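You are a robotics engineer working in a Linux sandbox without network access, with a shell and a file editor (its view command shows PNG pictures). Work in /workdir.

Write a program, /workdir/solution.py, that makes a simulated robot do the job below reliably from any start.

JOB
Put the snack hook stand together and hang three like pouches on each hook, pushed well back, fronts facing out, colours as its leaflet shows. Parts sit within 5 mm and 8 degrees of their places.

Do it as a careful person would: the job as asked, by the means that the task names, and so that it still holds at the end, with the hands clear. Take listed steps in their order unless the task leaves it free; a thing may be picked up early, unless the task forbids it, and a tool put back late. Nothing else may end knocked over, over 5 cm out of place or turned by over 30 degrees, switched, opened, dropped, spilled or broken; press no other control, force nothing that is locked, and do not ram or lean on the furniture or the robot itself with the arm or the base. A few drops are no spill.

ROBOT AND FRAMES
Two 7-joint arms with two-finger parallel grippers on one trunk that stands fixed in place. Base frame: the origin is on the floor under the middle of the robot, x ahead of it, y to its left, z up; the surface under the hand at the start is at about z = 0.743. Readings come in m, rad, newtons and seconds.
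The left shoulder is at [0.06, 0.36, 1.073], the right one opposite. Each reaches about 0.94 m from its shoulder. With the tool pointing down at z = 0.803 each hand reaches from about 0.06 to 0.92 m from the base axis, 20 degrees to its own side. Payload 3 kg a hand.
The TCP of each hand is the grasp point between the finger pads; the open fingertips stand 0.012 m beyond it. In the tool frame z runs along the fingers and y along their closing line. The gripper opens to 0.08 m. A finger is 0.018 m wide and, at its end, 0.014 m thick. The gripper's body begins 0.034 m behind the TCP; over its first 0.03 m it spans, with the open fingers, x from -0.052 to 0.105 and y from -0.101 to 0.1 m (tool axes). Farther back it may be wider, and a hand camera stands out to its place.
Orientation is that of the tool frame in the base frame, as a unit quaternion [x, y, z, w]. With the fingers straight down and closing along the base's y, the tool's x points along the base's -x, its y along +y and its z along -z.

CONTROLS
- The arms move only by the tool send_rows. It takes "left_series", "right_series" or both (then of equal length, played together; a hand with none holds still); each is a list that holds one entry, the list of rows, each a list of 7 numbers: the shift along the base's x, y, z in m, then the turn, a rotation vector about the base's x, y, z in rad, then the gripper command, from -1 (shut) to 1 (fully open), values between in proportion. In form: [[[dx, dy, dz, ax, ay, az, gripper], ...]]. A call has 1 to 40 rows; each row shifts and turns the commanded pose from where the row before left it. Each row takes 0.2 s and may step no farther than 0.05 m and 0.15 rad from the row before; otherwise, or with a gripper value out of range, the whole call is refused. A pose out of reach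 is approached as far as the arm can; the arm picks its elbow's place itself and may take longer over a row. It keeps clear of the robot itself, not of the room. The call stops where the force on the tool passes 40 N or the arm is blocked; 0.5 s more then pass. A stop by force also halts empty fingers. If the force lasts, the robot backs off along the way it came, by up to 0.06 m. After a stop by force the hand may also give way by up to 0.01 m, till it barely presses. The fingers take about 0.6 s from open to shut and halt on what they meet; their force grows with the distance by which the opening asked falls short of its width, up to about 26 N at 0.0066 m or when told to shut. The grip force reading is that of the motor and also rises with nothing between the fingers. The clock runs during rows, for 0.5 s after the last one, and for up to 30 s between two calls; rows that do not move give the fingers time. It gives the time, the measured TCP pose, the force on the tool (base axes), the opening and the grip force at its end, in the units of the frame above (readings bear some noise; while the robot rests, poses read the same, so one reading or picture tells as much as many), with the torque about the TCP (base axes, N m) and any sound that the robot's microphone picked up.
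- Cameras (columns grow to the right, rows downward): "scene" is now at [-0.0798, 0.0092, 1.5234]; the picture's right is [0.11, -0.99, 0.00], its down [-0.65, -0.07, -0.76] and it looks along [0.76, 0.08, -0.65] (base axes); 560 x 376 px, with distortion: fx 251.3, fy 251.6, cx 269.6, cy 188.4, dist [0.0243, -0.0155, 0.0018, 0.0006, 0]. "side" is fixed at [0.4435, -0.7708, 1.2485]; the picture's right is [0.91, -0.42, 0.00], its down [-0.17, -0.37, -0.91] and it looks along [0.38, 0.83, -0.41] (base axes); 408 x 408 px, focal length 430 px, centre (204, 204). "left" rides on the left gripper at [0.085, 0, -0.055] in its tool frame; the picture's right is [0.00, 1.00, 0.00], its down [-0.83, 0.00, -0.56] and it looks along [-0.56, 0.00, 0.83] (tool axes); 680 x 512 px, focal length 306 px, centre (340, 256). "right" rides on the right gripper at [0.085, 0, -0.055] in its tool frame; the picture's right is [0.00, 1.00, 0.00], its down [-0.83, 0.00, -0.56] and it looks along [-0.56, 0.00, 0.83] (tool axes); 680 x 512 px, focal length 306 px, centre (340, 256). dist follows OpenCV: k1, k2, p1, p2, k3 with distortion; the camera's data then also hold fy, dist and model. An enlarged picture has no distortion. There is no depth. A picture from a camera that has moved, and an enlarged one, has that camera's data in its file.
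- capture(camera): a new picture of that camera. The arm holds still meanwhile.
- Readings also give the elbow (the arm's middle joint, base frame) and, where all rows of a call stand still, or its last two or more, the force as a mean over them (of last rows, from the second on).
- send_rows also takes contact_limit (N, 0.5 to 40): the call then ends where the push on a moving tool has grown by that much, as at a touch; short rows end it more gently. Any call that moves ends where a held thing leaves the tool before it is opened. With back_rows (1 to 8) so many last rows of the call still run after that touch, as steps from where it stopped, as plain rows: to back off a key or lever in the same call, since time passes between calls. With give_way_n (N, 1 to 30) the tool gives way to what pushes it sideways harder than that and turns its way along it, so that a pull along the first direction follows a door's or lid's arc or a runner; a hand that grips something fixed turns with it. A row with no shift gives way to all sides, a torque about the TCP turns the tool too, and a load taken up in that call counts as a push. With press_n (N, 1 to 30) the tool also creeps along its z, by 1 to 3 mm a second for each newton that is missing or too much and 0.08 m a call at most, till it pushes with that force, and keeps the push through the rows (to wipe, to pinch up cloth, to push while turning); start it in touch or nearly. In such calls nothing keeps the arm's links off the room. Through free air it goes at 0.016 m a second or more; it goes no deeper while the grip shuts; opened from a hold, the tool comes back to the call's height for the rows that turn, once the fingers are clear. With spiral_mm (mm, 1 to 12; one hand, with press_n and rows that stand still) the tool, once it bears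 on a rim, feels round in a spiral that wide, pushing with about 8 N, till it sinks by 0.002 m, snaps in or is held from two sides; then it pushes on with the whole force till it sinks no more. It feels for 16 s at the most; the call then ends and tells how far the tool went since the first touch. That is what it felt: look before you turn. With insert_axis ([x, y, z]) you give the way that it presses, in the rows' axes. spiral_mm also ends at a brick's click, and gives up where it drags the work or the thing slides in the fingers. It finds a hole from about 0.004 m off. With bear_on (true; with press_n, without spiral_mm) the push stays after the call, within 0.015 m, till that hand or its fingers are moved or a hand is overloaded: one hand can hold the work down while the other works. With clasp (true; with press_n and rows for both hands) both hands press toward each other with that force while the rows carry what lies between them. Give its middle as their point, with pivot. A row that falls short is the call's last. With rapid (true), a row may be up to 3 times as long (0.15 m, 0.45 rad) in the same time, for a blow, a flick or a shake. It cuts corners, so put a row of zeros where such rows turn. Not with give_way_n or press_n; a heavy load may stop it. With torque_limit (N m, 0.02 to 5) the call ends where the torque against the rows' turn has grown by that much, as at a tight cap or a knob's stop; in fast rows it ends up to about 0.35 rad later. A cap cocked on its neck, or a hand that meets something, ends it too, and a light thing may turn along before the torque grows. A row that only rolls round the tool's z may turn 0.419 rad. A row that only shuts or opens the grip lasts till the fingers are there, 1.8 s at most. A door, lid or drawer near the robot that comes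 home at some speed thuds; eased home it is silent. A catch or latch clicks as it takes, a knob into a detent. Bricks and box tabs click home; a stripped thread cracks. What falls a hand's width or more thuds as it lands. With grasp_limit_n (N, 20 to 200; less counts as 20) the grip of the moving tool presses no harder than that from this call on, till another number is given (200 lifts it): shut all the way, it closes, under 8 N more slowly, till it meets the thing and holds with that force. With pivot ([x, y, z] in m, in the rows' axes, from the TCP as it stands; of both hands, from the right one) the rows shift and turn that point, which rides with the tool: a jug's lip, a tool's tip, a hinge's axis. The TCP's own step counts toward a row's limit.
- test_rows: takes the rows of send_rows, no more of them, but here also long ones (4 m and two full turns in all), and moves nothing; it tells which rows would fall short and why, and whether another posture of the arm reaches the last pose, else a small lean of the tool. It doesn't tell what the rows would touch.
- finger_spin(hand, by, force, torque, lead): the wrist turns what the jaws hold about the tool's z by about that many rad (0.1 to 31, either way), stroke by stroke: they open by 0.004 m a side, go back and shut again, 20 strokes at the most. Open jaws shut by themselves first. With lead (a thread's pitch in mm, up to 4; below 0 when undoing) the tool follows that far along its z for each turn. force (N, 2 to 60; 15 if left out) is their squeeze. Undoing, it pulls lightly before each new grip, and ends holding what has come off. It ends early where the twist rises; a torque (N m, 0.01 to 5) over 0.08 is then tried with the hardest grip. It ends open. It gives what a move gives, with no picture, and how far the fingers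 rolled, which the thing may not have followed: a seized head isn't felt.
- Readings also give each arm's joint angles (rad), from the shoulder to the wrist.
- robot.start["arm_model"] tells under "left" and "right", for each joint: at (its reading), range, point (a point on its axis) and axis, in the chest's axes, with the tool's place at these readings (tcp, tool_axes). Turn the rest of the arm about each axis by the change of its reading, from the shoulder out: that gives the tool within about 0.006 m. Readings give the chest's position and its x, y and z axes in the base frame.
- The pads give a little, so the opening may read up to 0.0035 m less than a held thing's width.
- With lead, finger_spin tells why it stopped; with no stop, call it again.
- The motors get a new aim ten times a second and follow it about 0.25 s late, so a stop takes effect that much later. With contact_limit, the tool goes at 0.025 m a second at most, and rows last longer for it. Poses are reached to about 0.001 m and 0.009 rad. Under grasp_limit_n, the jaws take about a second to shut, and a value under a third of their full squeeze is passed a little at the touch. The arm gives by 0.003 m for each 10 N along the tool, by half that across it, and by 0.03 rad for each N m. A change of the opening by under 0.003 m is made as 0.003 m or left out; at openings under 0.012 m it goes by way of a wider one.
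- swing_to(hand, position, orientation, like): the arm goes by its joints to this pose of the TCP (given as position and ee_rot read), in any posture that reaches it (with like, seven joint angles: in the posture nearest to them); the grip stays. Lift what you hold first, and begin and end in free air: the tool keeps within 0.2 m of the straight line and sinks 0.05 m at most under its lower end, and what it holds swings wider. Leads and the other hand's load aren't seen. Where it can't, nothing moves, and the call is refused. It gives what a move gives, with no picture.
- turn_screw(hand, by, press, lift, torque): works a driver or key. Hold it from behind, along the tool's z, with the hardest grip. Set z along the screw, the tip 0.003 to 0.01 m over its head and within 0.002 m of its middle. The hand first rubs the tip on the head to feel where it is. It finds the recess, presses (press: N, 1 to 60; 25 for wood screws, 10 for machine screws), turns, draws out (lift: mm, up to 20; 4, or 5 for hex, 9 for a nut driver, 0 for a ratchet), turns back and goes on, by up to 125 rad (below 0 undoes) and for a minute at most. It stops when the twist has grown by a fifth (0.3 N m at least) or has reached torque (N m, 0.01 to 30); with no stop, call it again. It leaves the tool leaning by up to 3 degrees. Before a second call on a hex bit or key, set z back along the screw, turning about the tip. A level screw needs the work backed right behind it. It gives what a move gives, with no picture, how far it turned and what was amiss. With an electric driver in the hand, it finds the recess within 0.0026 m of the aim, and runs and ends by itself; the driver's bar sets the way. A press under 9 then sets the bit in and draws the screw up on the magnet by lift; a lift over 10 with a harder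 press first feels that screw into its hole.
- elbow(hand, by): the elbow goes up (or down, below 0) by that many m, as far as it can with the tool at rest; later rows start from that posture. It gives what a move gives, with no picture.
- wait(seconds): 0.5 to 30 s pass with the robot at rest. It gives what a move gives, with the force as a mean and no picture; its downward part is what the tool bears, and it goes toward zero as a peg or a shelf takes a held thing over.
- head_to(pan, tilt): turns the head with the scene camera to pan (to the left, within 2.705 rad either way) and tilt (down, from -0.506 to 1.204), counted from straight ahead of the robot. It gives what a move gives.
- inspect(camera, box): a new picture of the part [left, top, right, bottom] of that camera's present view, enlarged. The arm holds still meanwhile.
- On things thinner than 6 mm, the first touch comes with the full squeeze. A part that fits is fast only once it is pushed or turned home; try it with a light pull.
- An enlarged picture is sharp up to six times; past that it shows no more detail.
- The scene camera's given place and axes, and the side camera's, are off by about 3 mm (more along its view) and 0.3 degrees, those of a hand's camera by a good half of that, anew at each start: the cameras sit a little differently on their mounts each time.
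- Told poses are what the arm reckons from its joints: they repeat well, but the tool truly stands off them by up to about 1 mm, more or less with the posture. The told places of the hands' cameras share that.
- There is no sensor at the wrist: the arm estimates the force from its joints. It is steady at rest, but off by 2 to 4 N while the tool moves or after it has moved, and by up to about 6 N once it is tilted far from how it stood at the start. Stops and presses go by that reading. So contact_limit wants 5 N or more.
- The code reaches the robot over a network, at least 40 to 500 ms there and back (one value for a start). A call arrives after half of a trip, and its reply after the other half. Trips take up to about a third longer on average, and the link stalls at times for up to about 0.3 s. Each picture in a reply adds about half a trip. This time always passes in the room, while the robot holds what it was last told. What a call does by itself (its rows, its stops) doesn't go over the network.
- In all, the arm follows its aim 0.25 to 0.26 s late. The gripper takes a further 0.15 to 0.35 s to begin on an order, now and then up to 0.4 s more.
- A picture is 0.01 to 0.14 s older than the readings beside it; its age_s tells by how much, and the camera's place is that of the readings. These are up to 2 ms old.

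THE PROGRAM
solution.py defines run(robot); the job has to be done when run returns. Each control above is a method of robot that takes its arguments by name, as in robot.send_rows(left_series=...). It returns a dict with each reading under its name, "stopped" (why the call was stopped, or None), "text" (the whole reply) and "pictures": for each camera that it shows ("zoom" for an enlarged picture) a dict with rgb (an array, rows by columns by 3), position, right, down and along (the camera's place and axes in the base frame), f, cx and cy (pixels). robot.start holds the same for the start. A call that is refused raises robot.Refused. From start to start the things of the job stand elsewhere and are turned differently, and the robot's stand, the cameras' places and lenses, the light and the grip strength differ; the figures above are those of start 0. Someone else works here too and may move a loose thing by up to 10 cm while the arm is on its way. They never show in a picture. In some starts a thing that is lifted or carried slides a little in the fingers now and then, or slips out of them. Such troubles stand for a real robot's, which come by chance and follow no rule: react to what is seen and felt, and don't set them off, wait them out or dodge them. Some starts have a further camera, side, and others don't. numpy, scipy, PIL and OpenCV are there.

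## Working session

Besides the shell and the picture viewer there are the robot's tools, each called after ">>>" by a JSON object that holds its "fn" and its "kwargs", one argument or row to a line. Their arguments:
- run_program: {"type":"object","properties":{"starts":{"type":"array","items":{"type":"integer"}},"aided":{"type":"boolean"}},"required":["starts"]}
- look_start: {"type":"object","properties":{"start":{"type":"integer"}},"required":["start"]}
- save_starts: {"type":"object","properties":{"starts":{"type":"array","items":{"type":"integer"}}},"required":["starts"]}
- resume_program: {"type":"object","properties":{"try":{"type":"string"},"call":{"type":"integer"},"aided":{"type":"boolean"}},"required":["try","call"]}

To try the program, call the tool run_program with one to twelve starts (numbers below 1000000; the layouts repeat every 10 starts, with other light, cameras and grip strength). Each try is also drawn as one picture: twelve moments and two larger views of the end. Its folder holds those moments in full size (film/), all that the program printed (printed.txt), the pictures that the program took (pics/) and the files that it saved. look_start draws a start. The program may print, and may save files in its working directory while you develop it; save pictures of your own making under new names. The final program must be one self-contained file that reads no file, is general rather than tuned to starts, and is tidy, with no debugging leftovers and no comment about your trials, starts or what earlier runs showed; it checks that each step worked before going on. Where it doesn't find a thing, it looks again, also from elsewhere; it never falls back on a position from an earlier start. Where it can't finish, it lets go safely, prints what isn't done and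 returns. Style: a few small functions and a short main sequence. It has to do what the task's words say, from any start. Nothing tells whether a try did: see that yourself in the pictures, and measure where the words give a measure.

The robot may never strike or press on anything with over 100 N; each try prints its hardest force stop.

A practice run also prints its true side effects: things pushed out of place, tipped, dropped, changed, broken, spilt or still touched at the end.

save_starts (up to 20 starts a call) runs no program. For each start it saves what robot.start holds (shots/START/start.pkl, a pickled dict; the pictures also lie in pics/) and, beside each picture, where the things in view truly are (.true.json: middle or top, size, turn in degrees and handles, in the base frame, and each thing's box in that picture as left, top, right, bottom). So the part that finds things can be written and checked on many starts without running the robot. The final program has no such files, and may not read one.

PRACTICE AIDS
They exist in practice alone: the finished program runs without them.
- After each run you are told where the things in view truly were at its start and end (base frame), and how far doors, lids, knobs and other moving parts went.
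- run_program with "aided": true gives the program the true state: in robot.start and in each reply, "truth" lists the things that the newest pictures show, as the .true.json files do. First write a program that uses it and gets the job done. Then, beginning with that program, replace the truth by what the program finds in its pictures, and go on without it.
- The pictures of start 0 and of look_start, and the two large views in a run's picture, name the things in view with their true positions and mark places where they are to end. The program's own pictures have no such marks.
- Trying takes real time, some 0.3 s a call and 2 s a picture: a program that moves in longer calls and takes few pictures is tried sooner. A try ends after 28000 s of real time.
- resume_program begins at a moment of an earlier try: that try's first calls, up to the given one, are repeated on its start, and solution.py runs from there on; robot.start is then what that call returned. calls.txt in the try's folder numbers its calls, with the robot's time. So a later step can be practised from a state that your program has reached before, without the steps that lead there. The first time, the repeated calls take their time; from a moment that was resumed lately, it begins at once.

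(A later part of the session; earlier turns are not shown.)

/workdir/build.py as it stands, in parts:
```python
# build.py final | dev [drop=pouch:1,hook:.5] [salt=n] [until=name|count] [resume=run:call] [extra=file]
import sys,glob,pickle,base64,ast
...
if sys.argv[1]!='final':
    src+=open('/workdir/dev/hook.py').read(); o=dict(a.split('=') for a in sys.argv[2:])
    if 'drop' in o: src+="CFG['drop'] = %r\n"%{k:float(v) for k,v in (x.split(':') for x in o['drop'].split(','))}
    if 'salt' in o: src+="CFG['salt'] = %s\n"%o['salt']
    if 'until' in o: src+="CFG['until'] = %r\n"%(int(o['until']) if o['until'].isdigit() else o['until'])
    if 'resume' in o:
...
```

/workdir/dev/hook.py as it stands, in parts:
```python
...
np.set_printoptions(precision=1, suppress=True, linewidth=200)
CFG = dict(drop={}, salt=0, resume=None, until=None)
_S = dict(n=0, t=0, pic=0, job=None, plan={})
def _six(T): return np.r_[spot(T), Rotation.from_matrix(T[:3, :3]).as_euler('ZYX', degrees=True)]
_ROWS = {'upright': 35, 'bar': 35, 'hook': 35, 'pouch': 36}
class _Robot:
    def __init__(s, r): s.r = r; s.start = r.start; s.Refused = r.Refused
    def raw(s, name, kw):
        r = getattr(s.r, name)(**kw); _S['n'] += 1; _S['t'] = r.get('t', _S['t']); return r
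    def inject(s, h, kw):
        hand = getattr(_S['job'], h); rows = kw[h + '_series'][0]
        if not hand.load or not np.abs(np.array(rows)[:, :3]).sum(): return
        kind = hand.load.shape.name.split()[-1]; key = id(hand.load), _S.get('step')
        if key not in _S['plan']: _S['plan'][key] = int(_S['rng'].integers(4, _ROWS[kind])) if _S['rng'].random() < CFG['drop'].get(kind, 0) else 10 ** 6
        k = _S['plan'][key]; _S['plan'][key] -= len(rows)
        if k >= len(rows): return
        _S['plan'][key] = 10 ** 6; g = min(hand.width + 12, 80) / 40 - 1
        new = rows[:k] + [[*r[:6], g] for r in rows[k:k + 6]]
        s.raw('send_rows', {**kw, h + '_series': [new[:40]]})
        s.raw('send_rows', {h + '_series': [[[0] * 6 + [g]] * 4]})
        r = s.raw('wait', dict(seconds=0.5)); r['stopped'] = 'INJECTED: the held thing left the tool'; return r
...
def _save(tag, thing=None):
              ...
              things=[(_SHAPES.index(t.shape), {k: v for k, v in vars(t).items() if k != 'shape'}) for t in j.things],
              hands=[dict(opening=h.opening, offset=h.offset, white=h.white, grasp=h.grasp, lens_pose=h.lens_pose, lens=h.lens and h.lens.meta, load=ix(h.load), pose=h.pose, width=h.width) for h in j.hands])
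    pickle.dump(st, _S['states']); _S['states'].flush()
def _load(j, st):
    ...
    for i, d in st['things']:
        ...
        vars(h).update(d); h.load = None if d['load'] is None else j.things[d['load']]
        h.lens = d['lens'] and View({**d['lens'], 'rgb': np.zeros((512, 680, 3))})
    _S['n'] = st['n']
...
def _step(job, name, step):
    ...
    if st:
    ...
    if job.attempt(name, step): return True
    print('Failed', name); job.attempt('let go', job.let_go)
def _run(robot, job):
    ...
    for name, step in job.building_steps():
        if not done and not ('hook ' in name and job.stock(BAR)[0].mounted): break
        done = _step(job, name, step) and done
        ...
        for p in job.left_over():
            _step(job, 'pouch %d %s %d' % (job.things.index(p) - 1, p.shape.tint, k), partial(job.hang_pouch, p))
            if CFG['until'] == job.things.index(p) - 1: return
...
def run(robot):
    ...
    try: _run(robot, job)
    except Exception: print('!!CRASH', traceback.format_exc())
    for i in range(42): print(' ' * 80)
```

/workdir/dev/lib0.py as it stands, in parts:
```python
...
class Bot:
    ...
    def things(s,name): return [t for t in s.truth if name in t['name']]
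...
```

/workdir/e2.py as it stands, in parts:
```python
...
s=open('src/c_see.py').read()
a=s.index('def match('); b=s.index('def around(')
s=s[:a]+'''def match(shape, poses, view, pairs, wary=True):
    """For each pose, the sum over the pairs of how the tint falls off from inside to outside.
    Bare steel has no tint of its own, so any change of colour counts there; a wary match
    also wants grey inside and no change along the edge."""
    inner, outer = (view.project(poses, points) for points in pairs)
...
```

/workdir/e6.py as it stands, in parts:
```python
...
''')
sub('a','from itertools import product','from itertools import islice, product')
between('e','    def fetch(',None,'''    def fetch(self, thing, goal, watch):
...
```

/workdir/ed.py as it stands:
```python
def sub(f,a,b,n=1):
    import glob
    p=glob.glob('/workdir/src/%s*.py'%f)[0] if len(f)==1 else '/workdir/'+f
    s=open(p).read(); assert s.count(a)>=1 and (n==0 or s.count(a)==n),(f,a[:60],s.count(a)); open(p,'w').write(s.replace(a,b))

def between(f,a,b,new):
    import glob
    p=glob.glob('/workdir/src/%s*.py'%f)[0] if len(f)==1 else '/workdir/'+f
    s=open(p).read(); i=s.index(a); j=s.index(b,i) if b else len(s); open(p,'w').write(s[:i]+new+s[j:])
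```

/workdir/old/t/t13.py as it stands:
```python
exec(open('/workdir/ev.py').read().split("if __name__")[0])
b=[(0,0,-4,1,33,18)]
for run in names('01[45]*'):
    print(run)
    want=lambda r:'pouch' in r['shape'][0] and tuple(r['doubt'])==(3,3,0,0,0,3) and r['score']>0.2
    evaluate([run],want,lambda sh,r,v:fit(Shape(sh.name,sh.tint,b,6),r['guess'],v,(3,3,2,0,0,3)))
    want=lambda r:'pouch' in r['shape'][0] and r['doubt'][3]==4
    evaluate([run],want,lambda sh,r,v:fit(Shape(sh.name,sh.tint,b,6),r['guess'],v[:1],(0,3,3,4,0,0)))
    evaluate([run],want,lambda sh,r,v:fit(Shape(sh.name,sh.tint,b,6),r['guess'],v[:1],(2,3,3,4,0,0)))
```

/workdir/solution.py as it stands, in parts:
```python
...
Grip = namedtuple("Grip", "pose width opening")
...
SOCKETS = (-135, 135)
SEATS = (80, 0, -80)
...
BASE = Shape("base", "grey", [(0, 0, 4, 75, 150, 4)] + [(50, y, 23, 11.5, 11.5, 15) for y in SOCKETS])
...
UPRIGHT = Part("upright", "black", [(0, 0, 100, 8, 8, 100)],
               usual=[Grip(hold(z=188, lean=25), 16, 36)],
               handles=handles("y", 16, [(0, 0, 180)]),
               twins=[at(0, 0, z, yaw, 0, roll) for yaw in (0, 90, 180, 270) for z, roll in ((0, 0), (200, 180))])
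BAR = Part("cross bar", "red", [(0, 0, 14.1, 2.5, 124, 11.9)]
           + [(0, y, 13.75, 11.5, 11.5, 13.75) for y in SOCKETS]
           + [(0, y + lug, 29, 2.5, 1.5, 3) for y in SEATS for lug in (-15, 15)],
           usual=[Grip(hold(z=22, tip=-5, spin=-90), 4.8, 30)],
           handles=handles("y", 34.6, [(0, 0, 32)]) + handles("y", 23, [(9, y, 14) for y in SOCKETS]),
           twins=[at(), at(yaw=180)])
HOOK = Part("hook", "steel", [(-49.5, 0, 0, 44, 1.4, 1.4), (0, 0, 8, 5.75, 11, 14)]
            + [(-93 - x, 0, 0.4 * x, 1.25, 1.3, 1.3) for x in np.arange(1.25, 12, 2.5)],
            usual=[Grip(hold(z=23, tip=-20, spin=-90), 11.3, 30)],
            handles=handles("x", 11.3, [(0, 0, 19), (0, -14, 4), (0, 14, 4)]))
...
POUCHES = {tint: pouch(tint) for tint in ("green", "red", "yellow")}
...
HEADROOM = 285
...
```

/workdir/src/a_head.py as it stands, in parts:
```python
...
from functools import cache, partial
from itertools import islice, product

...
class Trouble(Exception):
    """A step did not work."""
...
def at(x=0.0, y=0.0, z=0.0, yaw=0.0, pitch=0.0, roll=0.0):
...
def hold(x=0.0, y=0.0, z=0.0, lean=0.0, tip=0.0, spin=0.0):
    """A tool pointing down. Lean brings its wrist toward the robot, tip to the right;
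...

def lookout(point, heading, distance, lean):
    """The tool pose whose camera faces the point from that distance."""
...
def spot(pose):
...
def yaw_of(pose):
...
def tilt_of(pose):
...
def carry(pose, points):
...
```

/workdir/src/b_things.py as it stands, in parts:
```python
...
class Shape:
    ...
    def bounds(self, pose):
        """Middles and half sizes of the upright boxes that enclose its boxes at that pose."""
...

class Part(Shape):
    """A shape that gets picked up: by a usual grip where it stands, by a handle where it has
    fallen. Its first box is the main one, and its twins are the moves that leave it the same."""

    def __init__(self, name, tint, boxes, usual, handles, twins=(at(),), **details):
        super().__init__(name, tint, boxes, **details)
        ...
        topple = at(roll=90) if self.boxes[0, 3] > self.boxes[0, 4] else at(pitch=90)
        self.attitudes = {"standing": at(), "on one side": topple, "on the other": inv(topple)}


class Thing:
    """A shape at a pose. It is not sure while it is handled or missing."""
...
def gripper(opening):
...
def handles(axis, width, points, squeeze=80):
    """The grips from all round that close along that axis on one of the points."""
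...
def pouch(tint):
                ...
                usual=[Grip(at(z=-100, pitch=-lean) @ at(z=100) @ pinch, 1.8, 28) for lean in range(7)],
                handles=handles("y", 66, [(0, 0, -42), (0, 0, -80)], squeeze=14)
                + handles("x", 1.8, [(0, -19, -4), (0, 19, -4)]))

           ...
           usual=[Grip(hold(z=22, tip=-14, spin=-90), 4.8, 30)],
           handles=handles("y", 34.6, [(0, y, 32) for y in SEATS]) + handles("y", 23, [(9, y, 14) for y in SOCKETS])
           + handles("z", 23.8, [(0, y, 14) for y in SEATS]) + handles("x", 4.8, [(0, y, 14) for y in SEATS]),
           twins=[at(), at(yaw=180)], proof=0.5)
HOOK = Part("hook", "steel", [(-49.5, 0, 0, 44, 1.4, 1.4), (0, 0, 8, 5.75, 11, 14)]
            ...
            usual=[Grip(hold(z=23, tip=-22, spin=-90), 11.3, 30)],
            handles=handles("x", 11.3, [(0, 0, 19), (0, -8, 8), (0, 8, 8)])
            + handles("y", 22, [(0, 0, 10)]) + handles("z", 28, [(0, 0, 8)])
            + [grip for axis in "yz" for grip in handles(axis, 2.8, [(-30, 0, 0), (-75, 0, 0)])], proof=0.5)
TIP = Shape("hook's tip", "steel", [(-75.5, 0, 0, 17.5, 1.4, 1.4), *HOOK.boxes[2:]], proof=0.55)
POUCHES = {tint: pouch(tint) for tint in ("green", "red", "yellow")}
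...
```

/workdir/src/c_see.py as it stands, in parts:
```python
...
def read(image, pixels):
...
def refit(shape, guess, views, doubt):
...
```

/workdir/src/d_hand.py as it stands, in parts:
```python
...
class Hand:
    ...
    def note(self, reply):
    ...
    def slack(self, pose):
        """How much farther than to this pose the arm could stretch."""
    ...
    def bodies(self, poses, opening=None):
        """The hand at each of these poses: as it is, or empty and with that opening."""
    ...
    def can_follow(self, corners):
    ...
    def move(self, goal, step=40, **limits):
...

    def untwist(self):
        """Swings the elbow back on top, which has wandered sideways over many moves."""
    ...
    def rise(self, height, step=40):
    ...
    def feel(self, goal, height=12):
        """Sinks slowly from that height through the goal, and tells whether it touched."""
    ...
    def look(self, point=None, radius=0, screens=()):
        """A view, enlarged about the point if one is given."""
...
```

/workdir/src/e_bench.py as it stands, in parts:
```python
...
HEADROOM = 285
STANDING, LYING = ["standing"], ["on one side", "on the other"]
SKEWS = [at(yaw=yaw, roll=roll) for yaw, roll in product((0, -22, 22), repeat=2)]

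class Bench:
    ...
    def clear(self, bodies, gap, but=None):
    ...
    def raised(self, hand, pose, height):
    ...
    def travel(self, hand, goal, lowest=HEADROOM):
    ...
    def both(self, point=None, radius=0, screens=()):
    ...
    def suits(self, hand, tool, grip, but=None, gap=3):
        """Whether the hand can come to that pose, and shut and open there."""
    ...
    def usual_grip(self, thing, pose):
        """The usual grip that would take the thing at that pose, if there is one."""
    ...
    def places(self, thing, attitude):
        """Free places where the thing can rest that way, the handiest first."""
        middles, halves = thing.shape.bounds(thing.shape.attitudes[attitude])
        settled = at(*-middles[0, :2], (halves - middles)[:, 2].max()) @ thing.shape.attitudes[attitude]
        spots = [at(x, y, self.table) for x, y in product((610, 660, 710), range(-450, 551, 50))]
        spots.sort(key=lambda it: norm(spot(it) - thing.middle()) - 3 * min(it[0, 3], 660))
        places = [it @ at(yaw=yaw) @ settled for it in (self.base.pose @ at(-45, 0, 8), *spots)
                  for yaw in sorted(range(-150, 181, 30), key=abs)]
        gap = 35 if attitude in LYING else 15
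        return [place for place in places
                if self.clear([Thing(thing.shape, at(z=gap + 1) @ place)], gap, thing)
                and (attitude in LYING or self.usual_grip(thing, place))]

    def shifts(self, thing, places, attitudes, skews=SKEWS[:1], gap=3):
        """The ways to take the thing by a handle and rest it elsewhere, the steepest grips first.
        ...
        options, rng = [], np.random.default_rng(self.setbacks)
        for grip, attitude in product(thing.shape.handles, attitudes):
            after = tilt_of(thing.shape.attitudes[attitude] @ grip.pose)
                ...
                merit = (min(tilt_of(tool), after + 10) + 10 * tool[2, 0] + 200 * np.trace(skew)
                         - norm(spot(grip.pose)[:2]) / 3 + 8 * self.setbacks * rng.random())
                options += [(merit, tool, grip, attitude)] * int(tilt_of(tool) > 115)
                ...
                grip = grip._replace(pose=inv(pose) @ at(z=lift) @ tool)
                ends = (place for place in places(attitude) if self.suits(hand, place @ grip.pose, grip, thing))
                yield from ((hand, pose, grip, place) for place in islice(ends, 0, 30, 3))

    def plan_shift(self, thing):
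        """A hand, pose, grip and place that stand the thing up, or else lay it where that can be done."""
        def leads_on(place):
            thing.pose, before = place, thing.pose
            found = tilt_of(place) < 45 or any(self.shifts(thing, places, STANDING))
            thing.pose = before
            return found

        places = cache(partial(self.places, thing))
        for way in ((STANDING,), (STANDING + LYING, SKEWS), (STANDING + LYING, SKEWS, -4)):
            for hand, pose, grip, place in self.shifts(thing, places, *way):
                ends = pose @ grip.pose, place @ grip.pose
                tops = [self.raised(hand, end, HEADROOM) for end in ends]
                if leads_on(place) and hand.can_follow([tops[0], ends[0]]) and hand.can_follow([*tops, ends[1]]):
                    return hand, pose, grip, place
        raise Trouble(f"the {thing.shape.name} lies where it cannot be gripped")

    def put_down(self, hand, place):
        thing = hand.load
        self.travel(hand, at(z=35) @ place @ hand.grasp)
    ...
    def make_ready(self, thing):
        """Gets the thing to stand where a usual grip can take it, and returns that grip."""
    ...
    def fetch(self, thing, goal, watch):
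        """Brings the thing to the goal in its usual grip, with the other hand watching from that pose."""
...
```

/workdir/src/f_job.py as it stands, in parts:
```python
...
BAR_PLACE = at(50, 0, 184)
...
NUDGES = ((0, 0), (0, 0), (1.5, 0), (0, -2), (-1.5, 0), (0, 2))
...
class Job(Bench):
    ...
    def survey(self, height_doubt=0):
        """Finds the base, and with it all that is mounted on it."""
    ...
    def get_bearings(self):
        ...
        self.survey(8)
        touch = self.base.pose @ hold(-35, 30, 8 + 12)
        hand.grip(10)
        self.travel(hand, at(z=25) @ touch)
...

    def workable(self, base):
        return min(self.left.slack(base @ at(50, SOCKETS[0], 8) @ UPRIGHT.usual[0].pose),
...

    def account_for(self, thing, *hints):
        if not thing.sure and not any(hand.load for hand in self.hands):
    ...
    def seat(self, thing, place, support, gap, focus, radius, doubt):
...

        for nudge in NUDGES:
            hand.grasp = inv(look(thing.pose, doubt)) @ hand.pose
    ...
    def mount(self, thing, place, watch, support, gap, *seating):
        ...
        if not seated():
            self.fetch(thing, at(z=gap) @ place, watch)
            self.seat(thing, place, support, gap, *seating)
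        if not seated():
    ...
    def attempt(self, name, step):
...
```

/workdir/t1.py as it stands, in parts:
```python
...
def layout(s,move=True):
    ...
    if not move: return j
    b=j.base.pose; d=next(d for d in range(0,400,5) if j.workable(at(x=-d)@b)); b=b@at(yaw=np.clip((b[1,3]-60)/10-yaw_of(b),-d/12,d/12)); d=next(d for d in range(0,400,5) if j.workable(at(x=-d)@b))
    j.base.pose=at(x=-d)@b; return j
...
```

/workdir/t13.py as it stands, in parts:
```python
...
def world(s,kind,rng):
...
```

```bash
cd /workdir && cat > t14.py <<'E'
exec(open('t13.py').read())
import signal
def h(*a): raise TimeoutError
signal.signal(signal.SIGALRM,h)
for n in range(40):
    j,t,lean=world(n%10,sys.argv[1],np.random.default_rng(n)); q=inv(j.base.pose)@t.pose; log=[]
    def shift(thing):
        h,p,g,pl=j.plan_shift(thing); log.append('%s%d'%(h.side[0],g.width)); thing.pose=pl
    j.shift=shift; signal.alarm(20)
    try: j.make_ready(t)
    except (Trouble,TimeoutError) as e: print(n,type(e).__name__,'lean'*lean,log,carry(q,t.shape.pivot).round(),six(q)[3:].round(),flush=True)
    signal.alarm(0)
E
(timeout 570 python t14.py hook > o1.txt 2>&1 & timeout 570 python t14.py bar > o2.txt 2>&1; wait); cat o1.txt o2.txt | grep -v Gimbal
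```

```text
0 TimeoutError lean [] [ 17. 193.  23.] [146.  11. -79.]
7 TimeoutError  [] [-71. 120.  19.] [-63.   0. -90.]
8 TimeoutError  [] [-25. 150.  11.] [141.   0.  90.]
10 TimeoutError lean [] [-51. 212.  16.] [-67.  -4. 110.]
18 TimeoutError  [] [-57. 354.  11.] [-157.    0.  -90.]
20 TimeoutError  [] [-52. 254.  11.] [161.   0. -90.]
22 TimeoutError lean [] [109. 220.  29.] [-109.   17.  -73.]
33 TimeoutError  [] [-68.  30.  11.] [121.   0. -90.]
39 TimeoutError  [] [ 11. 238.  19.] [-69.   0. -90.]
```

```bash
cd /workdir && python - <<'E'
from ed import *
sub('e','''                ends = (place for place in places(attitude) if self.suits(hand, place @ grip.pose, grip, thing))
                yield from ((hand, pose, grip, place) for place in islice(ends, 0, 30, 3))
''','''                for place in places(attitude):
                    if gripper(round(grip.opening)).lowest(place @ grip.pose) < self.table + 3:
                        break
                    if self.suits(hand, place @ grip.pose, grip, thing):
                        yield hand, pose, grip, place
''')
sub('a','from itertools import islice, product','from itertools import product')
sub('b','''

class Part(''','''
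    def lowest(self, pose):
        return np.subtract(*self.bounds(pose))[:, 2].min()


class Part(''')
between('e','''        middles, halves = thing.shape.bounds(thing''','''        spots.sort''','''        turn = thing.shape.attitudes[attitude]
        settled = at(*-carry(turn, thing.shape.pivot)[:2], -thing.shape.lowest(turn)) @ turn
        spots = [at(x, y, self.table) for x, y in product((610, 660, 710), range(-450, 551, 75))]
''')
between('e','''        def leads_on(place):''','''        raise Trouble(f"the {thing.shape.name} lies where''','''        def leads_on(place):
            thing.pose, before = place, thing.pose
            found = tilt_of(place) < 45 or any(self.shifts(thing, places, STANDING))
            thing.pose = before
            return found

        def followed(hand, tool):
            return hand.can_follow([self.raised(hand, tool, HEADROOM), tool])

        places, verdicts = cache(partial(self.places, thing)), {}
        for way in ((STANDING,), (STANDING + LYING, SKEWS), (STANDING + LYING, SKEWS, -4)):
            for hand, pose, grip, place in self.shifts(thing, places, *way):
                if id(place) not in verdicts:
                    verdicts[id(place)] = leads_on(place)
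                if verdicts[id(place)] and followed(hand, pose @ grip.pose) and followed(hand, place @ grip.pose):
                    return hand, pose, grip, place
''')
E
(timeout 570 python t14.py hook > o1.txt 2>&1 & timeout 570 python t13.py 60 pouch > o2.txt 2>&1; wait); cat o1.txt o2.txt | grep -v Gimbal
```

```text
0 TimeoutError lean [] [ 17. 193.  23.] [146.  11. -79.]
7 TimeoutError  [] [-71. 120.  19.] [-63.   0. -90.]
22 TimeoutError lean [] [109. 220.  29.] [-109.   17.  -73.]
39 TimeoutError  [] [ 11. 238.  19.] [-69.   0. -90.]
 fail 0 lean [] [-12.  84.  43.] [ 151.  -59. -156.]
 fail 21  [] [27. 81. 18.] [-4. 90.  0.]
 fail 40  [] [  0. -47.  18.] [-29. -90.   0.]
 fail 43 lean [] [   1. -241.   77.] [ -2. -25. 113.]
 fail 51  [] [-21.  68.  18.] [81. 90.  0.]
 fail 56 lean [] [50. -3. 67.] [-32.  23. -14.]
pouch {'FAIL': 6, '66': 18, '1': 1, '66 66': 35} time [2. 3. 6.]
```

```bash
cd /workdir && python - <<'E'
from ed import *
sub('b','[(0, 0, -42), (0, 0, -80)], squeeze=14)\n                + handles("x", 1.8, [(0, -19, -4), (0, 19, -4)]))','[(0, 0, -42), (0, 0, -80)], squeeze=14)\n                + handles("x", 1.8, [(0, -19, -4), (0, 19, -4)]) + handles("y", 66, [(0, 0, 0)], squeeze=6))')
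sub('b','handles("y", 34.6, [(0, y, 32) for y in SEATS]) + handles','handles("y", 34.6, [(0, y, 32) for y in (0, 80, -80)])\n           + handles')
sub('b','''A shape that gets picked up: by a usual grip where it stands, by a handle where it has
    fallen. Its first box is the main one, and its twins are the moves that leave it the same.''','''A shape that gets picked up: by a usual grip where it stands, by a handle (the best first) where
    it has fallen. Its first box is the main one, and its twins are the moves that leave it the same.''')
sub('e','for grip, attitude in product(thing.shape.handles, attitudes):','for (rank, grip), attitude in product(enumerate(thing.shape.handles), attitudes):')
sub('e','- norm(spot(grip.pose)[:2]) / 3 +','- rank / 7 +')
E
cat > t15.py <<'E'
exec(open('t13.py').read())
import cProfile,pstats
j,t,lean=world(int(sys.argv[2])%10,sys.argv[1],np.random.default_rng(int(sys.argv[2])))
_s=j.shifts
def sh(*a):
    t0=time.time(); n=0
    for x in _s(*a): n+=1; yield x
    print('shifts',a[2],len(a),n,six(t.pose).round(),'%.1f'%(time.time()-t0),flush=True)
j.shifts=sh
for k in range(2):
  t0=time.time(); h,p,g,pl=j.plan_shift(t); print(h.side,g.width,six(pl),time.time()-t0); t.pose=pl
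E
timeout 200 python t15.py hook 7 2>&1 | tail -12
```

```text
shifts ['standing'] 3 0 [ 635. -332.  742.   60.    0.  -90.] 0.2
shifts ['standing'] 3 0 [ 635. -182.  742.   60.    0.  -90.] 0.4
shifts ['standing'] 3 0 [ 635. -257.  742.   60.    0.  -90.] 0.4
shifts ['standing'] 3 0 [717.  62. 750.  17.   0. -90.] 0.0
shifts ['standing'] 3 0 [718.  37. 750. -13.  -0. -90.] 0.0
shifts ['standing'] 3 0 [704.  84. 750.  47.   0. -90.] 0.1
shifts ['standing', 'on one side', 'on the other'] 4 1903 [645. 120. 750. -46.   0. -90.] 33.1
shifts ['standing'] 3 0 [ 660. -176.  742.   90.    0.  -90.] 0.4
shifts ['standing'] 3 0 [ 660. -250.  742.   90.    0.  -90.] 0.3
shifts ['standing'] 3 0 [ 617. -425.  742.  150.    0.  -90.] 0.2
left 11.3 [621.73  58.98 750.   167.    -0.   -90.  ] 71.10936570167542
right 11.3 [ 585.25 -117.87  737.   -120.      0.      0.  ] 0.4582843780517578
```

```bash
cd /workdir && python - <<'E'
from ed import *
sub('b','twins=(at(),), **details):','twins=(at(),), sway=0, **details):')
sub('b','''its twins are the moves that leave it the same."""''','''its twins are the moves that leave it the same.
    Set down with a tilt up to its sway, it rights itself."""''')
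sub('b','''        self.attitudes = {"standing": at(), "on one side": topple, "on the other": inv(topple)}
''','''        self.attitudes = {"ready": at(), "standing": at(), "on one side": topple, "on the other": inv(topple)}
        self.sways = [at(pitch=pitch) for pitch in {0, -sway, sway}]
''')
sub('b','twins=[at(), at(yaw=180)], proof=0.5)','twins=[at(), at(yaw=180)], sway=18, proof=0.5)')
sub('b','(-75, 0, 0)])], proof=0.5)','(-75, 0, 0)])],\n            sway=18, proof=0.5)')
sub('b','[(0, 0, 19), (0, -8, 8), (0, 8, 8)]','[(0, 0, 19), (0, -8, 12), (0, 8, 12)]')
sub('e','STANDING, LYING = ["standing"], ["on one side", "on the other"]','READY, ANYHOW = ["ready"], ["ready", "standing", "on one side", "on the other"]')
sub('e','gap = 35 if attitude in LYING else 15','gap = 15 if attitude in READY else 35')
sub('e','(attitude in LYING or self','(attitude not in READY or self')
sub('e','attitudes, skews=SKEWS[:1], gap=3','attitudes, skews, gap=3')
between('e','''        def leads_on(place):''','''        raise Trouble(f"the {thing.shape.name} lies where''','''        def leads_on(place):
            if id(place) not in verdicts:
                thing.pose, before = place, thing.pose
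                verdicts[id(place)] = self.usual_grip(thing, place) or any(self.shifts(thing, places, READY, sways))
                thing.pose = before
            return verdicts[id(place)]

        def followed(hand, tool):
            return hand.can_follow([self.raised(hand, tool, HEADROOM), tool])

        places, sways, verdicts = cache(partial(self.places, thing)), thing.shape.sways, {}
        for attitudes, skews, gap in ((READY, sways, 3), (ANYHOW, sways + SKEWS, 3), (ANYHOW, sways + SKEWS, -4)):
            for hand, pose, grip, place in self.shifts(thing, places, attitudes, skews, gap):
                if (gap < 0 or leads_on(place)) and all(followed(hand, end @ grip.pose) for end in (pose, place)):
                    return hand, pose, grip, place
''')
sub('e','in product((0, -22, 22), repeat=2)]','in product((0, -22, 22), repeat=2) if yaw or roll]')
sub('f','STANDING + LYING','ANYHOW')
E
(timeout 570 python t13.py 40 hook > o1.txt 2>&1 & timeout 570 python t13.py 60 pouch bar > o2.txt 2>&1; wait); cat o1.txt o2.txt | grep -v Gimbal
```

```text
Traceback (most recent call last):
  File "/workdir/t13.py", line 31, in <module>
    j,t,lean=world(n%10,kind,np.random.default_rng(n)); p0=t.pose; log=[]; t0=time.time()
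             ~~~~~^^^^^^^^^^^^^^^^^^^^^^^^^^^^^^^^^^^^
  File "/workdir/t13.py", line 18, in world
    R=at(yaw=rng.uniform(0,360) if sh is not BAR else rng.normal(0,30))@(at(0,0,0,0,*rng.normal(0,30,2)) if lean else at())@sh.attitudes[rng.choice(LYING+STANDING*(sh in(BAR,HOOK)))]
                                                                                                                                                    ^^^^^
NameError: name 'LYING' is not defined. Did you mean: 'LINK'?
Traceback (most recent call last):
  File "/workdir/t13.py", line 31, in <module>
    j,t,lean=world(n%10,kind,np.random.default_rng(n)); p0=t.pose; log=[]; t0=time.time()
             ~~~~~^^^^^^^^^^^^^^^^^^^^^^^^^^^^^^^^^^^^
  File "/workdir/t13.py", line 18, in world
    R=at(yaw=rng.uniform(0,360) if sh is not BAR else rng.normal(0,30))@(at(0,0,0,0,*rng.normal(0,30,2)) if lean else at())@sh.attitudes[rng.choice(LYING+STANDING*(sh in(BAR,HOOK)))]
                                                                                                                                                    ^^^^^
NameError: name 'LYING' is not defined. Did you mean: 'LINK'?
```

```bash
cd /workdir && python - <<'E'
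from ed import *
sub('t13.py','LYING+STANDING*','ANYHOW[2:]+READY*')
E
(timeout 570 python t13.py 40 hook > o1.txt 2>&1 & timeout 570 python t13.py 60 pouch bar > o2.txt 2>&1; wait); cat o1.txt o2.txt | grep -v Gimbal
```

```text
hook {'11 11': 5, '11': 22, '': 4, '2': 2, '2 11': 3, '28 11': 3, '22': 1} time [1. 4. 6.]
 fail 21  [] [27. 81. 18.] [-4. 90.  0.]
 fail 43 lean [] [   1. -241.   77.] [ -2. -25. 113.]
 fail 51  [] [-21.  68.  18.] [81. 90.  0.]
 fail 56 lean [] [50. -3. 67.] [-32.  23. -14.]
pouch {'66 66': 31, '66': 21, '66 66 66': 4, 'FAIL': 4} time [2. 3. 5.]
bar {'23': 13, '': 5, '34': 14, '23 23': 20, '34 23': 8} time [ 2.  6. 11.]
```

```bash
cd /workdir && python - <<'E'
from ed import *
sub('a','''def lookout(''','''def tiptoe(x, y, z, lean, spin=0):
    """A tool whose fingertips stand at that height."""
    return hold(x, y, z + 12 * np.cos(np.radians(lean)) + 9 * abs(np.sin(np.radians(lean))), lean, spin=spin)


def lookout(''')
sub('f','''        touch = self.base.pose @ hold(-35, 30, 8 + 12)
''','''        touches = [self.base.pose @ tiptoe(-40, 50, 8, lean) for lean in range(0, 26, 5)]
        touch = max(touches, key=lambda pose: min(hand.slack(pose), 10))
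''')
between('f','    def workable(','    def account_for(','''    def too_far(self, base):
        """By how much a base at that pose has to come nearer for the hands to work on it."""
        work = ((self.left, at(50, SOCKETS[0], 8), UPRIGHT), (self.left, BAR_PLACE, BAR),
                (self.left, BAR_PLACE @ at(0, SEATS[2], 8), HOOK), (self.right, at(-32, SEATS[0], 182), POUCHES["red"]))
        return next(way for way in range(0, 600, 5) if all(
            hand.slack(at(-way) @ base @ place @ shape.usual[0].pose) > 10 for hand, place, shape in work))

    def clasp(self, hand, way):
        """The hand's pose against the side of the base that stays free all along that way, if any."""
        for tip, x, skew in product((0, 8, 16), (32, -58), (0, -6, -12, 8)):
            tool = (at(x, 165 * hand.sign, 2, skew * hand.sign, roll=tip * hand.sign)
                    @ hold(-47, 0, 12, spin=90 * hand.sign))
            poses = [at(z=3) @ pose @ tool for pose in way]
            if all(map(hand.reaches, poses)) and self.clear(hand.bodies(poses, 80), 2, self.base):
                return [way[0] @ tool]
        return []

    def slide_base(self):
        """Slides the base nearer and toward the middle between both hands, if there is room for that."""
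        base = self.base.pose
        for most, share in product((200, 60, 30), (1, 0.7, 0.4, 0)):
            aside, turn = share * (80 - spot(base)[1]), -share * yaw_of(base)
            nearer = min(most, self.too_far(at(y=aside) @ base @ at(yaw=turn)) + 10)
            way = [at(-part * nearer, part * aside) @ base @ at(yaw=part * turn) for part in np.linspace(0, 1, 7)]
            tools = [tool for hand in self.hands for tool in self.clasp(hand, way)]
            if len(tools) == 2 and self.clear([Thing(BASE, at(z=7) @ pose) for pose in way[1:]], 6, self.base):
                break
        else:
            return False
        for hand, tool in zip(self.hands, tools):
            self.travel(hand, at(z=60) @ tool)
        refit(BASE, base, self.both(), (2, 2, 0, 0, 0, 1))
        for hand, tool in zip(self.hands, tools):
            hand.feel(tool, 30)
            hand.rise(2)
        self.left.slide_with(self.right, spot(base), spot(way[-1] - base), turn)
        self.survey()
        return True

    def stroke(self):
        """A hand and its pose behind the base's rear edge, or failing that, in front of a socket."""
        base = self.base.pose
        for lean, hand in product(range(-5, 46), self.hands):
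            push = tiptoe(89, 0, 0, lean, spin=180)
            if hand.slack(base @ push) > 5:
                return hand, push, 36 if lean > 0 else 80, True
        hand = self.left if yaw_of(base) < 14 else self.right
        for lean in range(11):
            push = hold(27, 135 * hand.sign, 34, lean=lean, spin=-90)
            if hand.slack(base @ push) > 6:
                return hand, push, 45, False
        raise Trouble("the base is out of reach")

    def rake_base(self):
        """Draws the base a little nearer with one hand."""
        base, (hand, push, length, on_table) = self.base, self.stroke()
        self.travel(hand, at(z=70) @ base.pose @ push, 0)
        base.pose = refit(BASE, base.pose, [hand.look()], (4, 4, 0, 0, 0, 2))
        hand.feel(at(z=2 if on_table else 6) @ base.pose @ push)
        length = min(length, self.too_far(base.pose) + 15)
        turn = (spot(base.pose)[1] - 60) / 10 - yaw_of(base.pose)
        goal = base.pose @ at(-length, yaw=np.clip(turn, -length / 12, length / 12) * on_table)
        hand.move(at(z=1) @ goal @ inv(base.pose) @ hand.pose, 6)
        hand.move(goal @ at(6, 0, 40) @ push, 12)
        hand.rise(50)
        guess = goal @ at(5) if on_table else base.pose @ at(-12, yaw=8 * hand.sign)
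        base.pose = refit(BASE, guess, [hand.look()], (8, 5, 0, 0, 0, 4))

    def draw_base_near(self):
        for moves in range(16):
            if not self.too_far(self.base.pose):
                return self.survey() if moves else None
            if not self.slide_base():
                self.rake_base()
        raise Trouble("the base would not come near")

''')
sub('d','''    def untwist(self):''','''    def slide_with(self, right, middle, shift, turn):
        """Clasps what lies between this hand and the right one, moves its middle and lets go."""
        step = [*shift / 25000, 0, 0, np.radians(turn) / 25, 1]
        rows = [[[0] * 6 + [1]] * 12 + [np.array(step).tolist()] * 25]
        reply = self.robot.send_rows(left_series=rows, right_series=rows, clasp=True, press_n=20,
                                     pivot=((middle - spot(right.pose)) / 1000).tolist())
        for hand in (self, right):
            hand.note(reply)
            hand.move(at(y=6 * hand.sign) @ hand.pose, 3)
            hand.rise(50, 15)

    def untwist(self):''')
# dev hook
sub('dev/hook.py',"CFG = dict(drop={}, salt=0, resume=None, until=None)","CFG = dict(drop={}, salt=0, resume=None, until=None, cap=2600)\nclass _Cap(Exception): pass")
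sub('dev/hook.py',"    def raw(s, name, kw):\n","    def raw(s, name, kw):\n        if _S['t'] - _S.setdefault('t0', s.start.get('t', 0)) > CFG['cap']: raise _Cap()\n")
sub('dev/hook.py',"    except Exception: print('!!CRASH'","    except _Cap: print('Not done: time cap')\n    except Exception: print('!!CRASH'")
sub('dev/hook.py',"    print('Failed', name); job.attempt('let go', job.let_go)","    print('Failed', name); _S['fails'] = _S.get('fails', 0) + 1\n    if _S['fails'] >= CFG.get('fails', 1): raise _Cap()\n    job.attempt('let go', job.let_go)")
sub('dev/hook.py',"('hook ' in name and","('hook' in name and")
sub('dev/hook.py',"job.things.index(p) - 1","job.things.index(p) - 2",0)
sub('dev/hook.py',"grasp=h.grasp, lens_pose","grasp=h.grasp, last_grip=h.last_grip and tuple(h.last_grip), lens_pose")
sub('dev/hook.py',"        h.lens = d['lens'] and","        h.last_grip = d['last_grip'] and Grip(*d['last_grip'])\n        h.lens = d['lens'] and")
sub('dev/hook.py',"g = min(hand.width + 12, 80)","g = min(hand.last_grip.width + 12, 80)")
sub('build.py',"    if 'salt' in o: src+=\"CFG['salt'] = %s\\n\"%o['salt']","    for k in ('salt','cap','fails'):\n        if k in o: src+=\"CFG[%r] = %s\\n\"%(k,o[k])")
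sub('t1.py',"    b=j.base.pose; d=next(d for d in range(0,400,5) if j.workable(at(x=-d)@b)); b=b@at(yaw=np.clip((b[1,3]-60)/10-yaw_of(b),-d/12,d/12)); d=next(d for d in range(0,400,5) if j.workable(at(x=-d)@b))","    b=j.base.pose; d=j.too_far(b); b=b@at(yaw=np.clip((b[1,3]-60)/10-yaw_of(b),-d/12,d/12)); d=j.too_far(b)")
E
python build.py dev "until=drawing the base within reach"
```

```text
1429 lines
```

>>> {"fn": "run_program", "kwargs": {
  "starts": [56,51,58],
  "aided": true
}}

```text
start 56: the program ran to its end; ended at 102 s after 64 calls; force stops 0; side effects: none; picture: runs/031_start56/film.png
truly, at the start (base frame, m): hook stand base middle [0.772, 0.027, 0.752], turned -92.0 degrees; square upright middle [0.781, 0.536, 0.845], turned -108.0 degrees; square upright middle [0.762, 0.479, 0.845], turned -108.0 degrees; cross bar middle [0.886, 0.425, 0.749], turned -86.0 degrees; display hook middle [0.692, 0.344, 0.766], turned -69.0 degrees; pea snack pouch middle [0.765, -0.284, 0.794], turned -110.0 degrees; pea snack pouch middle [0.792, -0.372, 0.794], turned -110.0 degrees; pea snack pouch middle [0.894, -0.254, 0.794], turned -110.0 degrees; display hook middle [0.71, 0.297, 0.766], turned -69.0 degrees; haw sweet pouch middle [0.74, -0.353, 0.794], turned -110.0 degrees; haw sweet pouch middle [0.842, -0.235, 0.794], turned -110.0 degrees; haw sweet pouch middle [0.868, -0.322, 0.794], turned -110.0 degrees; display hook middle [0.728, 0.251, 0.766], turned -69.0 degrees; peanut snack pouch middle [0.791, -0.216, 0.794], turned -110.0 degrees; peanut snack pouch middle [0.817, -0.303, 0.794], turned -110.0 degrees; peanut snack pouch middle [0.843, -0.391, 0.794], turned -110.0 degrees
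truly, at the end (base frame, m): hook stand base middle [0.733, 0.052, 0.752], turned -91.0 degrees; square upright middle [0.781, 0.536, 0.845], turned -108.0 degrees; square upright middle [0.762, 0.479, 0.845], turned -108.0 degrees; cross bar middle [0.886, 0.425, 0.749], turned -86.0 degrees; display hook middle [0.692, 0.344, 0.766], turned -69.0 degrees; pea snack pouch middle [0.765, -0.284, 0.794], turned -110.0 degrees; pea snack pouch middle [0.792, -0.372, 0.794], turned -110.0 degrees; pea snack pouch middle [0.894, -0.254, 0.794], turned -110.0 degrees; display hook middle [0.71, 0.297, 0.766], turned -69.0 degrees; haw sweet pouch middle [0.74, -0.353, 0.794], turned -110.0 degrees; haw sweet pouch middle [0.842, -0.235, 0.794], turned -110.0 degrees; haw sweet pouch middle [0.868, -0.322, 0.794], turned -110.0 degrees; display hook middle [0.728, 0.251, 0.766], turned -69.0 degrees; peanut snack pouch middle [0.791, -0.216, 0.794], turned -110.0 degrees; peanut snack pouch middle [0.817, -0.303, 0.794], turned -110.0 degrees; peanut snack pouch middle [0.843, -0.391, 0.794], turned -110.0 degrees

start 51: the program ran to its end; ended at 85 s after 61 calls; force stops 0; side effects: none; picture: runs/031_start51/film.png
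truly, at the start (base frame, m): hook stand base middle [0.783, 0.034, 0.753], turned -93.0 degrees; square upright middle [0.74, 0.528, 0.846], turned -64.0 degrees; square upright middle [0.767, 0.474, 0.846], turned -64.0 degrees; cross bar middle [0.923, 0.383, 0.75], turned -68.0 degrees; display hook middle [0.765, 0.353, 0.768], turned -121.0 degrees; pea snack pouch middle [0.745, -0.285, 0.795], turned -101.0 degrees; pea snack pouch middle [0.785, -0.368, 0.795], turned -101.0 degrees; pea snack pouch middle [0.868, -0.236, 0.795], turned -101.0 degrees; display hook middle [0.739, 0.31, 0.768], turned -121.0 degrees; haw sweet pouch middle [0.731, -0.357, 0.795], turned -101.0 degrees; haw sweet pouch middle [0.814, -0.225, 0.795], turned -101.0 degrees; haw sweet pouch middle [0.853, -0.307, 0.795], turned -101.0 degrees; display hook middle [0.713, 0.267, 0.768], turned -121.0 degrees; peanut snack pouch middle [0.76, -0.214, 0.795], turned -101.0 degrees; peanut snack pouch middle [0.799, -0.296, 0.795], turned -101.0 degrees; peanut snack pouch middle [0.839, -0.379, 0.795], turned -101.0 degrees
truly, at the end (base frame, m): hook stand base middle [0.734, 0.058, 0.753], turned -93.0 degrees; square upright middle [0.74, 0.528, 0.846], turned -64.0 degrees; square upright middle [0.767, 0.474, 0.846], turned -64.0 degrees; cross bar middle [0.923, 0.383, 0.75], turned -68.0 degrees; display hook middle [0.765, 0.353, 0.768], turned -121.0 degrees; pea snack pouch middle [0.745, -0.285, 0.795], turned -101.0 degrees; pea snack pouch middle [0.785, -0.368, 0.795], turned -101.0 degrees; pea snack pouch middle [0.868, -0.236, 0.795], turned -101.0 degrees; display hook middle [0.739, 0.31, 0.768], turned -121.0 degrees; haw sweet pouch middle [0.731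, -0.357, 0.795], turned -101.0 degrees; haw sweet pouch middle [0.814, -0.225, 0.795], turned -101.0 degrees; haw sweet pouch middle [0.853, -0.307, 0.795], turned -101.0 degrees; display hook middle [0.713, 0.267, 0.768], turned -121.0 degrees; peanut snack pouch middle [0.76, -0.214, 0.795], turned -101.0 degrees; peanut snack pouch middle [0.799, -0.296, 0.795], turned -101.0 degrees; peanut snack pouch middle [0.839, -0.379, 0.795], turned -101.0 degrees

start 58: the program ran to its end; ended at 192 s after 114 calls; force stops 0; side effects: none; picture: runs/031_start58/film.png
truly, at the start (base frame, m): hook stand base middle [0.793, -0.021, 0.768], turned -82.0 degrees; square upright middle [0.651, 0.46, 0.861], turned -106.0 degrees; square upright middle [0.635, 0.402, 0.861], turned -106.0 degrees; cross bar middle [0.794, 0.346, 0.765], turned -97.0 degrees; display hook middle [0.67, 0.317, 0.782], turned -93.0 degrees; pea snack pouch middle [0.712, -0.341, 0.81], turned -77.0 degrees; pea snack pouch middle [0.782, -0.4, 0.81], turned -77.0 degrees; pea snack pouch middle [0.803, -0.246, 0.81], turned -77.0 degrees; display hook middle [0.667, 0.267, 0.782], turned -93.0 degrees; haw sweet pouch middle [0.729, -0.412, 0.81], turned -77.0 degrees; haw sweet pouch middle [0.749, -0.258, 0.81], turned -77.0 degrees; haw sweet pouch middle [0.819, -0.317, 0.81], turned -77.0 degrees; display hook middle [0.665, 0.217, 0.782], turned -93.0 degrees; peanut snack pouch middle [0.696, -0.27, 0.81], turned -77.0 degrees; peanut snack pouch middle [0.766, -0.329, 0.81], turned -77.0 degrees; peanut snack pouch middle [0.836, -0.388, 0.81], turned -77.0 degrees
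truly, at the end (base frame, m): hook stand base middle [0.711, 0.01, 0.768], turned -87.0 degrees; square upright middle [0.651, 0.46, 0.861], turned -106.0 degrees; square upright middle [0.635, 0.402, 0.861], turned -106.0 degrees; cross bar middle [0.794, 0.346, 0.765], turned -97.0 degrees; display hook middle [0.67, 0.317, 0.782], turned -93.0 degrees; pea snack pouch middle [0.712, -0.341, 0.81], turned -77.0 degrees; pea snack pouch middle [0.782, -0.4, 0.81], turned -77.0 degrees; pea snack pouch middle [0.803, -0.246, 0.81], turned -77.0 degrees; display hook middle [0.667, 0.267, 0.782], turned -93.0 degrees; haw sweet pouch middle [0.729, -0.412, 0.81], turned -77.0 degrees; haw sweet pouch middle [0.749, -0.258, 0.81], turned -77.0 degrees; haw sweet pouch middle [0.819, -0.317, 0.81], turned -77.0 degrees; display hook middle [0.665, 0.217, 0.782], turned -93.0 degrees; peanut snack pouch middle [0.696, -0.27, 0.81], turned -77.0 degrees; peanut snack pouch middle [0.766, -0.329, 0.81], turned -77.0 degrees; peanut snack pouch middle [0.836, -0.388, 0.81], turned -77.0 degrees
```

```bash
cd /workdir && for s in 56 51 58; do echo == $s; grep -E "^Trouble|!!|FIT.*(survey|slide_base|rake)|slide_with" runs/031_start$s/printed.txt | grep -v "^RANK" | sed -E 's/ J\[.*\]//; s/ d \[.*//; s/  */ /g; s/draw_base_near\///; s/slide_base\///' | cut -c1-120; done; grep -n -i "clasp" runs/031_start51/calls.txt | cut -c1-300
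```

```text
== 56
FIT 4 survey base 0.91 at [770.5 27.3 733.5 -2. 0. 0. ]
FIT 6 survey base 0.92 at [770.1 27.4 733.6 -2. 0. 0. ]
FIT 18 slide_base base 0.66 at [771.6 29. 733.6 -2.3 0. 0. ]
 #51 80s L slide_with n3 p[713.4 204.3 746.6] F[ 0.2 8.9 -0.3] w79.7 
 #52 82s L slide_with/rise n4 p[712.1 199.1 797.3] F[ 0.6 -0.2 -2.1] w79.7 
 #53 83s R slide_with n3 p[ 710. -111.2 747.9] F[ 5.3 -6.7 -0.7] w79.9 
 #54 85s R slide_with/rise n4 p[ 706.7 -108.7 797.1] F[ 1.6 -1.2 -0.2] w79.9 
FIT 20 survey base 0.92 at [731. 51.6 733.6 -0.9 0. 0. ]
FIT 22 survey base 0.92 at [731. 51.6 733.6 -0.9 0. 0. ]
== 51
FIT 4 survey base 0.91 at [779.8 33.6 737.6 -2.9 0. 0. ]
FIT 6 survey base 0.86 at [781.4 32.8 734.7 -2.8 0. 0. ]
FIT 18 slide_base base 0.70 at [783.7 34.4 734.7 -3. 0. 0. ]
 #48 67s L slide_with n3 p[629. 217.8 749. ] F[6.5 9.6 1.2] w80.0 
 #49 69s L slide_with/rise n4 p[625.9 212.3 798.4] F[ 0. 0. -1.1] w80.0 
 #50 70s R slide_with n3 p[ 618.2 -102.3 749.2] F[-0.1 -5. 3.3] w80.0 
 #51 71s R slide_with/rise n4 p[616.8 -99.7 798.8] F[ 0.6 0.1 -0.4] w80.0 
FIT 20 survey base 0.87 at [733.1 56.7 734.7 -2.8 0. 0. ]
FIT 22 survey base 0.87 at [733.2 56.7 734.7 -2.8 0. 0. ]
== 58
FIT 4 survey base 0.90 at [791.7 -21.4 749.6 8.1 0. 0. ]
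FIT 6 survey base 0.89 at [792.5 -21.3 748.7 8.2 0. 0. ]
FIT 12 find_parts upright 0.05 at [689.8 226.3 760.7 -3.7 0. 0. ]
FIT 13 find_parts upright 0.01 at [693.2 281.5 760.7 -3.5 0. 0. ]
FIT 15 find_parts upright 0.85 at [653.7 463.8 760.7 -17.1 0. 0. ]
FIT 20 rake_base base 0.75 at [794.5 -20.3 748.7 8.2 0. 0. ]
FIT 21 rake_base base 0.66 at [773.4 -21.4 748.7 15.8 0. 0. ]
FIT 22 rake_base base 0.73 at [772.8 -24.9 748.7 16.5 0. 0. ]
FIT 23 rake_base base 0.82 at [754.3 -30. 748.7 13.7 0. 0. ]
FIT 24 rake_base base 0.74 at [753.2 -30. 748.7 14.2 0. 0. ]
FIT 25 rake_base base 0.79 at [743.7 -31.7 748.7 12.9 0. 0. ]
FIT 26 rake_base base 0.76 at [743.4 -33.3 748.7 13. 0. 0. ]
FIT 27 rake_base base 0.75 at [732.7 -34.9 748.7 12. 0. 0. ]
FIT 28 rake_base base 0.74 at [732.2 -36.3 748.7 12.2 0. 0. ]
FIT 29 rake_base base 0.69 at [718.5 -39.2 748.7 11. 0. 0. ]
FIT 30 slide_base base 0.60 at [719. -38.2 748.7 11.4 0. 0. ]
 #101 169s L slide_with n3 p[673.6 169.8 762.3] F[2.4 5.9 0.5] w80.0 
 #102 171s L slide_with/rise n4 p[672.3 165.8 812.6] F[-0.6 1. 0.6] w79.8 
 #103 172s R slide_with n3 p[ 626.3 -155.2 765.7] F[-0.1 -7.5 4.3] w79.6 
 #104 174s R slide_with/rise n4 p[ 624.4 -151.4 813.7] F[ 1.5 2. -1.5] w80.0 
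FIT 32 survey base 0.90 at [709.8 10.2 748.7 3.3 0. 0. ]
FIT 34 survey base 0.90 at [709.8 10.1 748.7 3.3 0. 0. ]
```

```bash
cd /workdir && python - <<'E'
from ed import *
sub('d','at(y=6 * hand.sign) @ hand.pose, 3','at(y=12 * hand.sign) @ hand.pose, 4')
sub('dev/hook.py',"_ROWS = {'upright': 35, 'bar': 35, 'hook': 35, 'pouch': 36}","_ROWS = {'upright': 30, 'bar': 26, 'hook': 24, 'pouch': 30}")
sub('f','''            self.fetch(thing, at(z=gap) @ place, watch)
''','''            self.fetch(thing, place @ at(-50, 0, gap), watch)
''')
sub('f','''        for nudge in NUDGES:''','''        hand.move(at(z=gap) @ place @ hand.grasp, 20)
        for nudge in NUDGES:''')
E
python build.py dev drop=upright:1,bar:1,hook:1 "until=the left hook" cap=1800
```

```text
1432 lines
```

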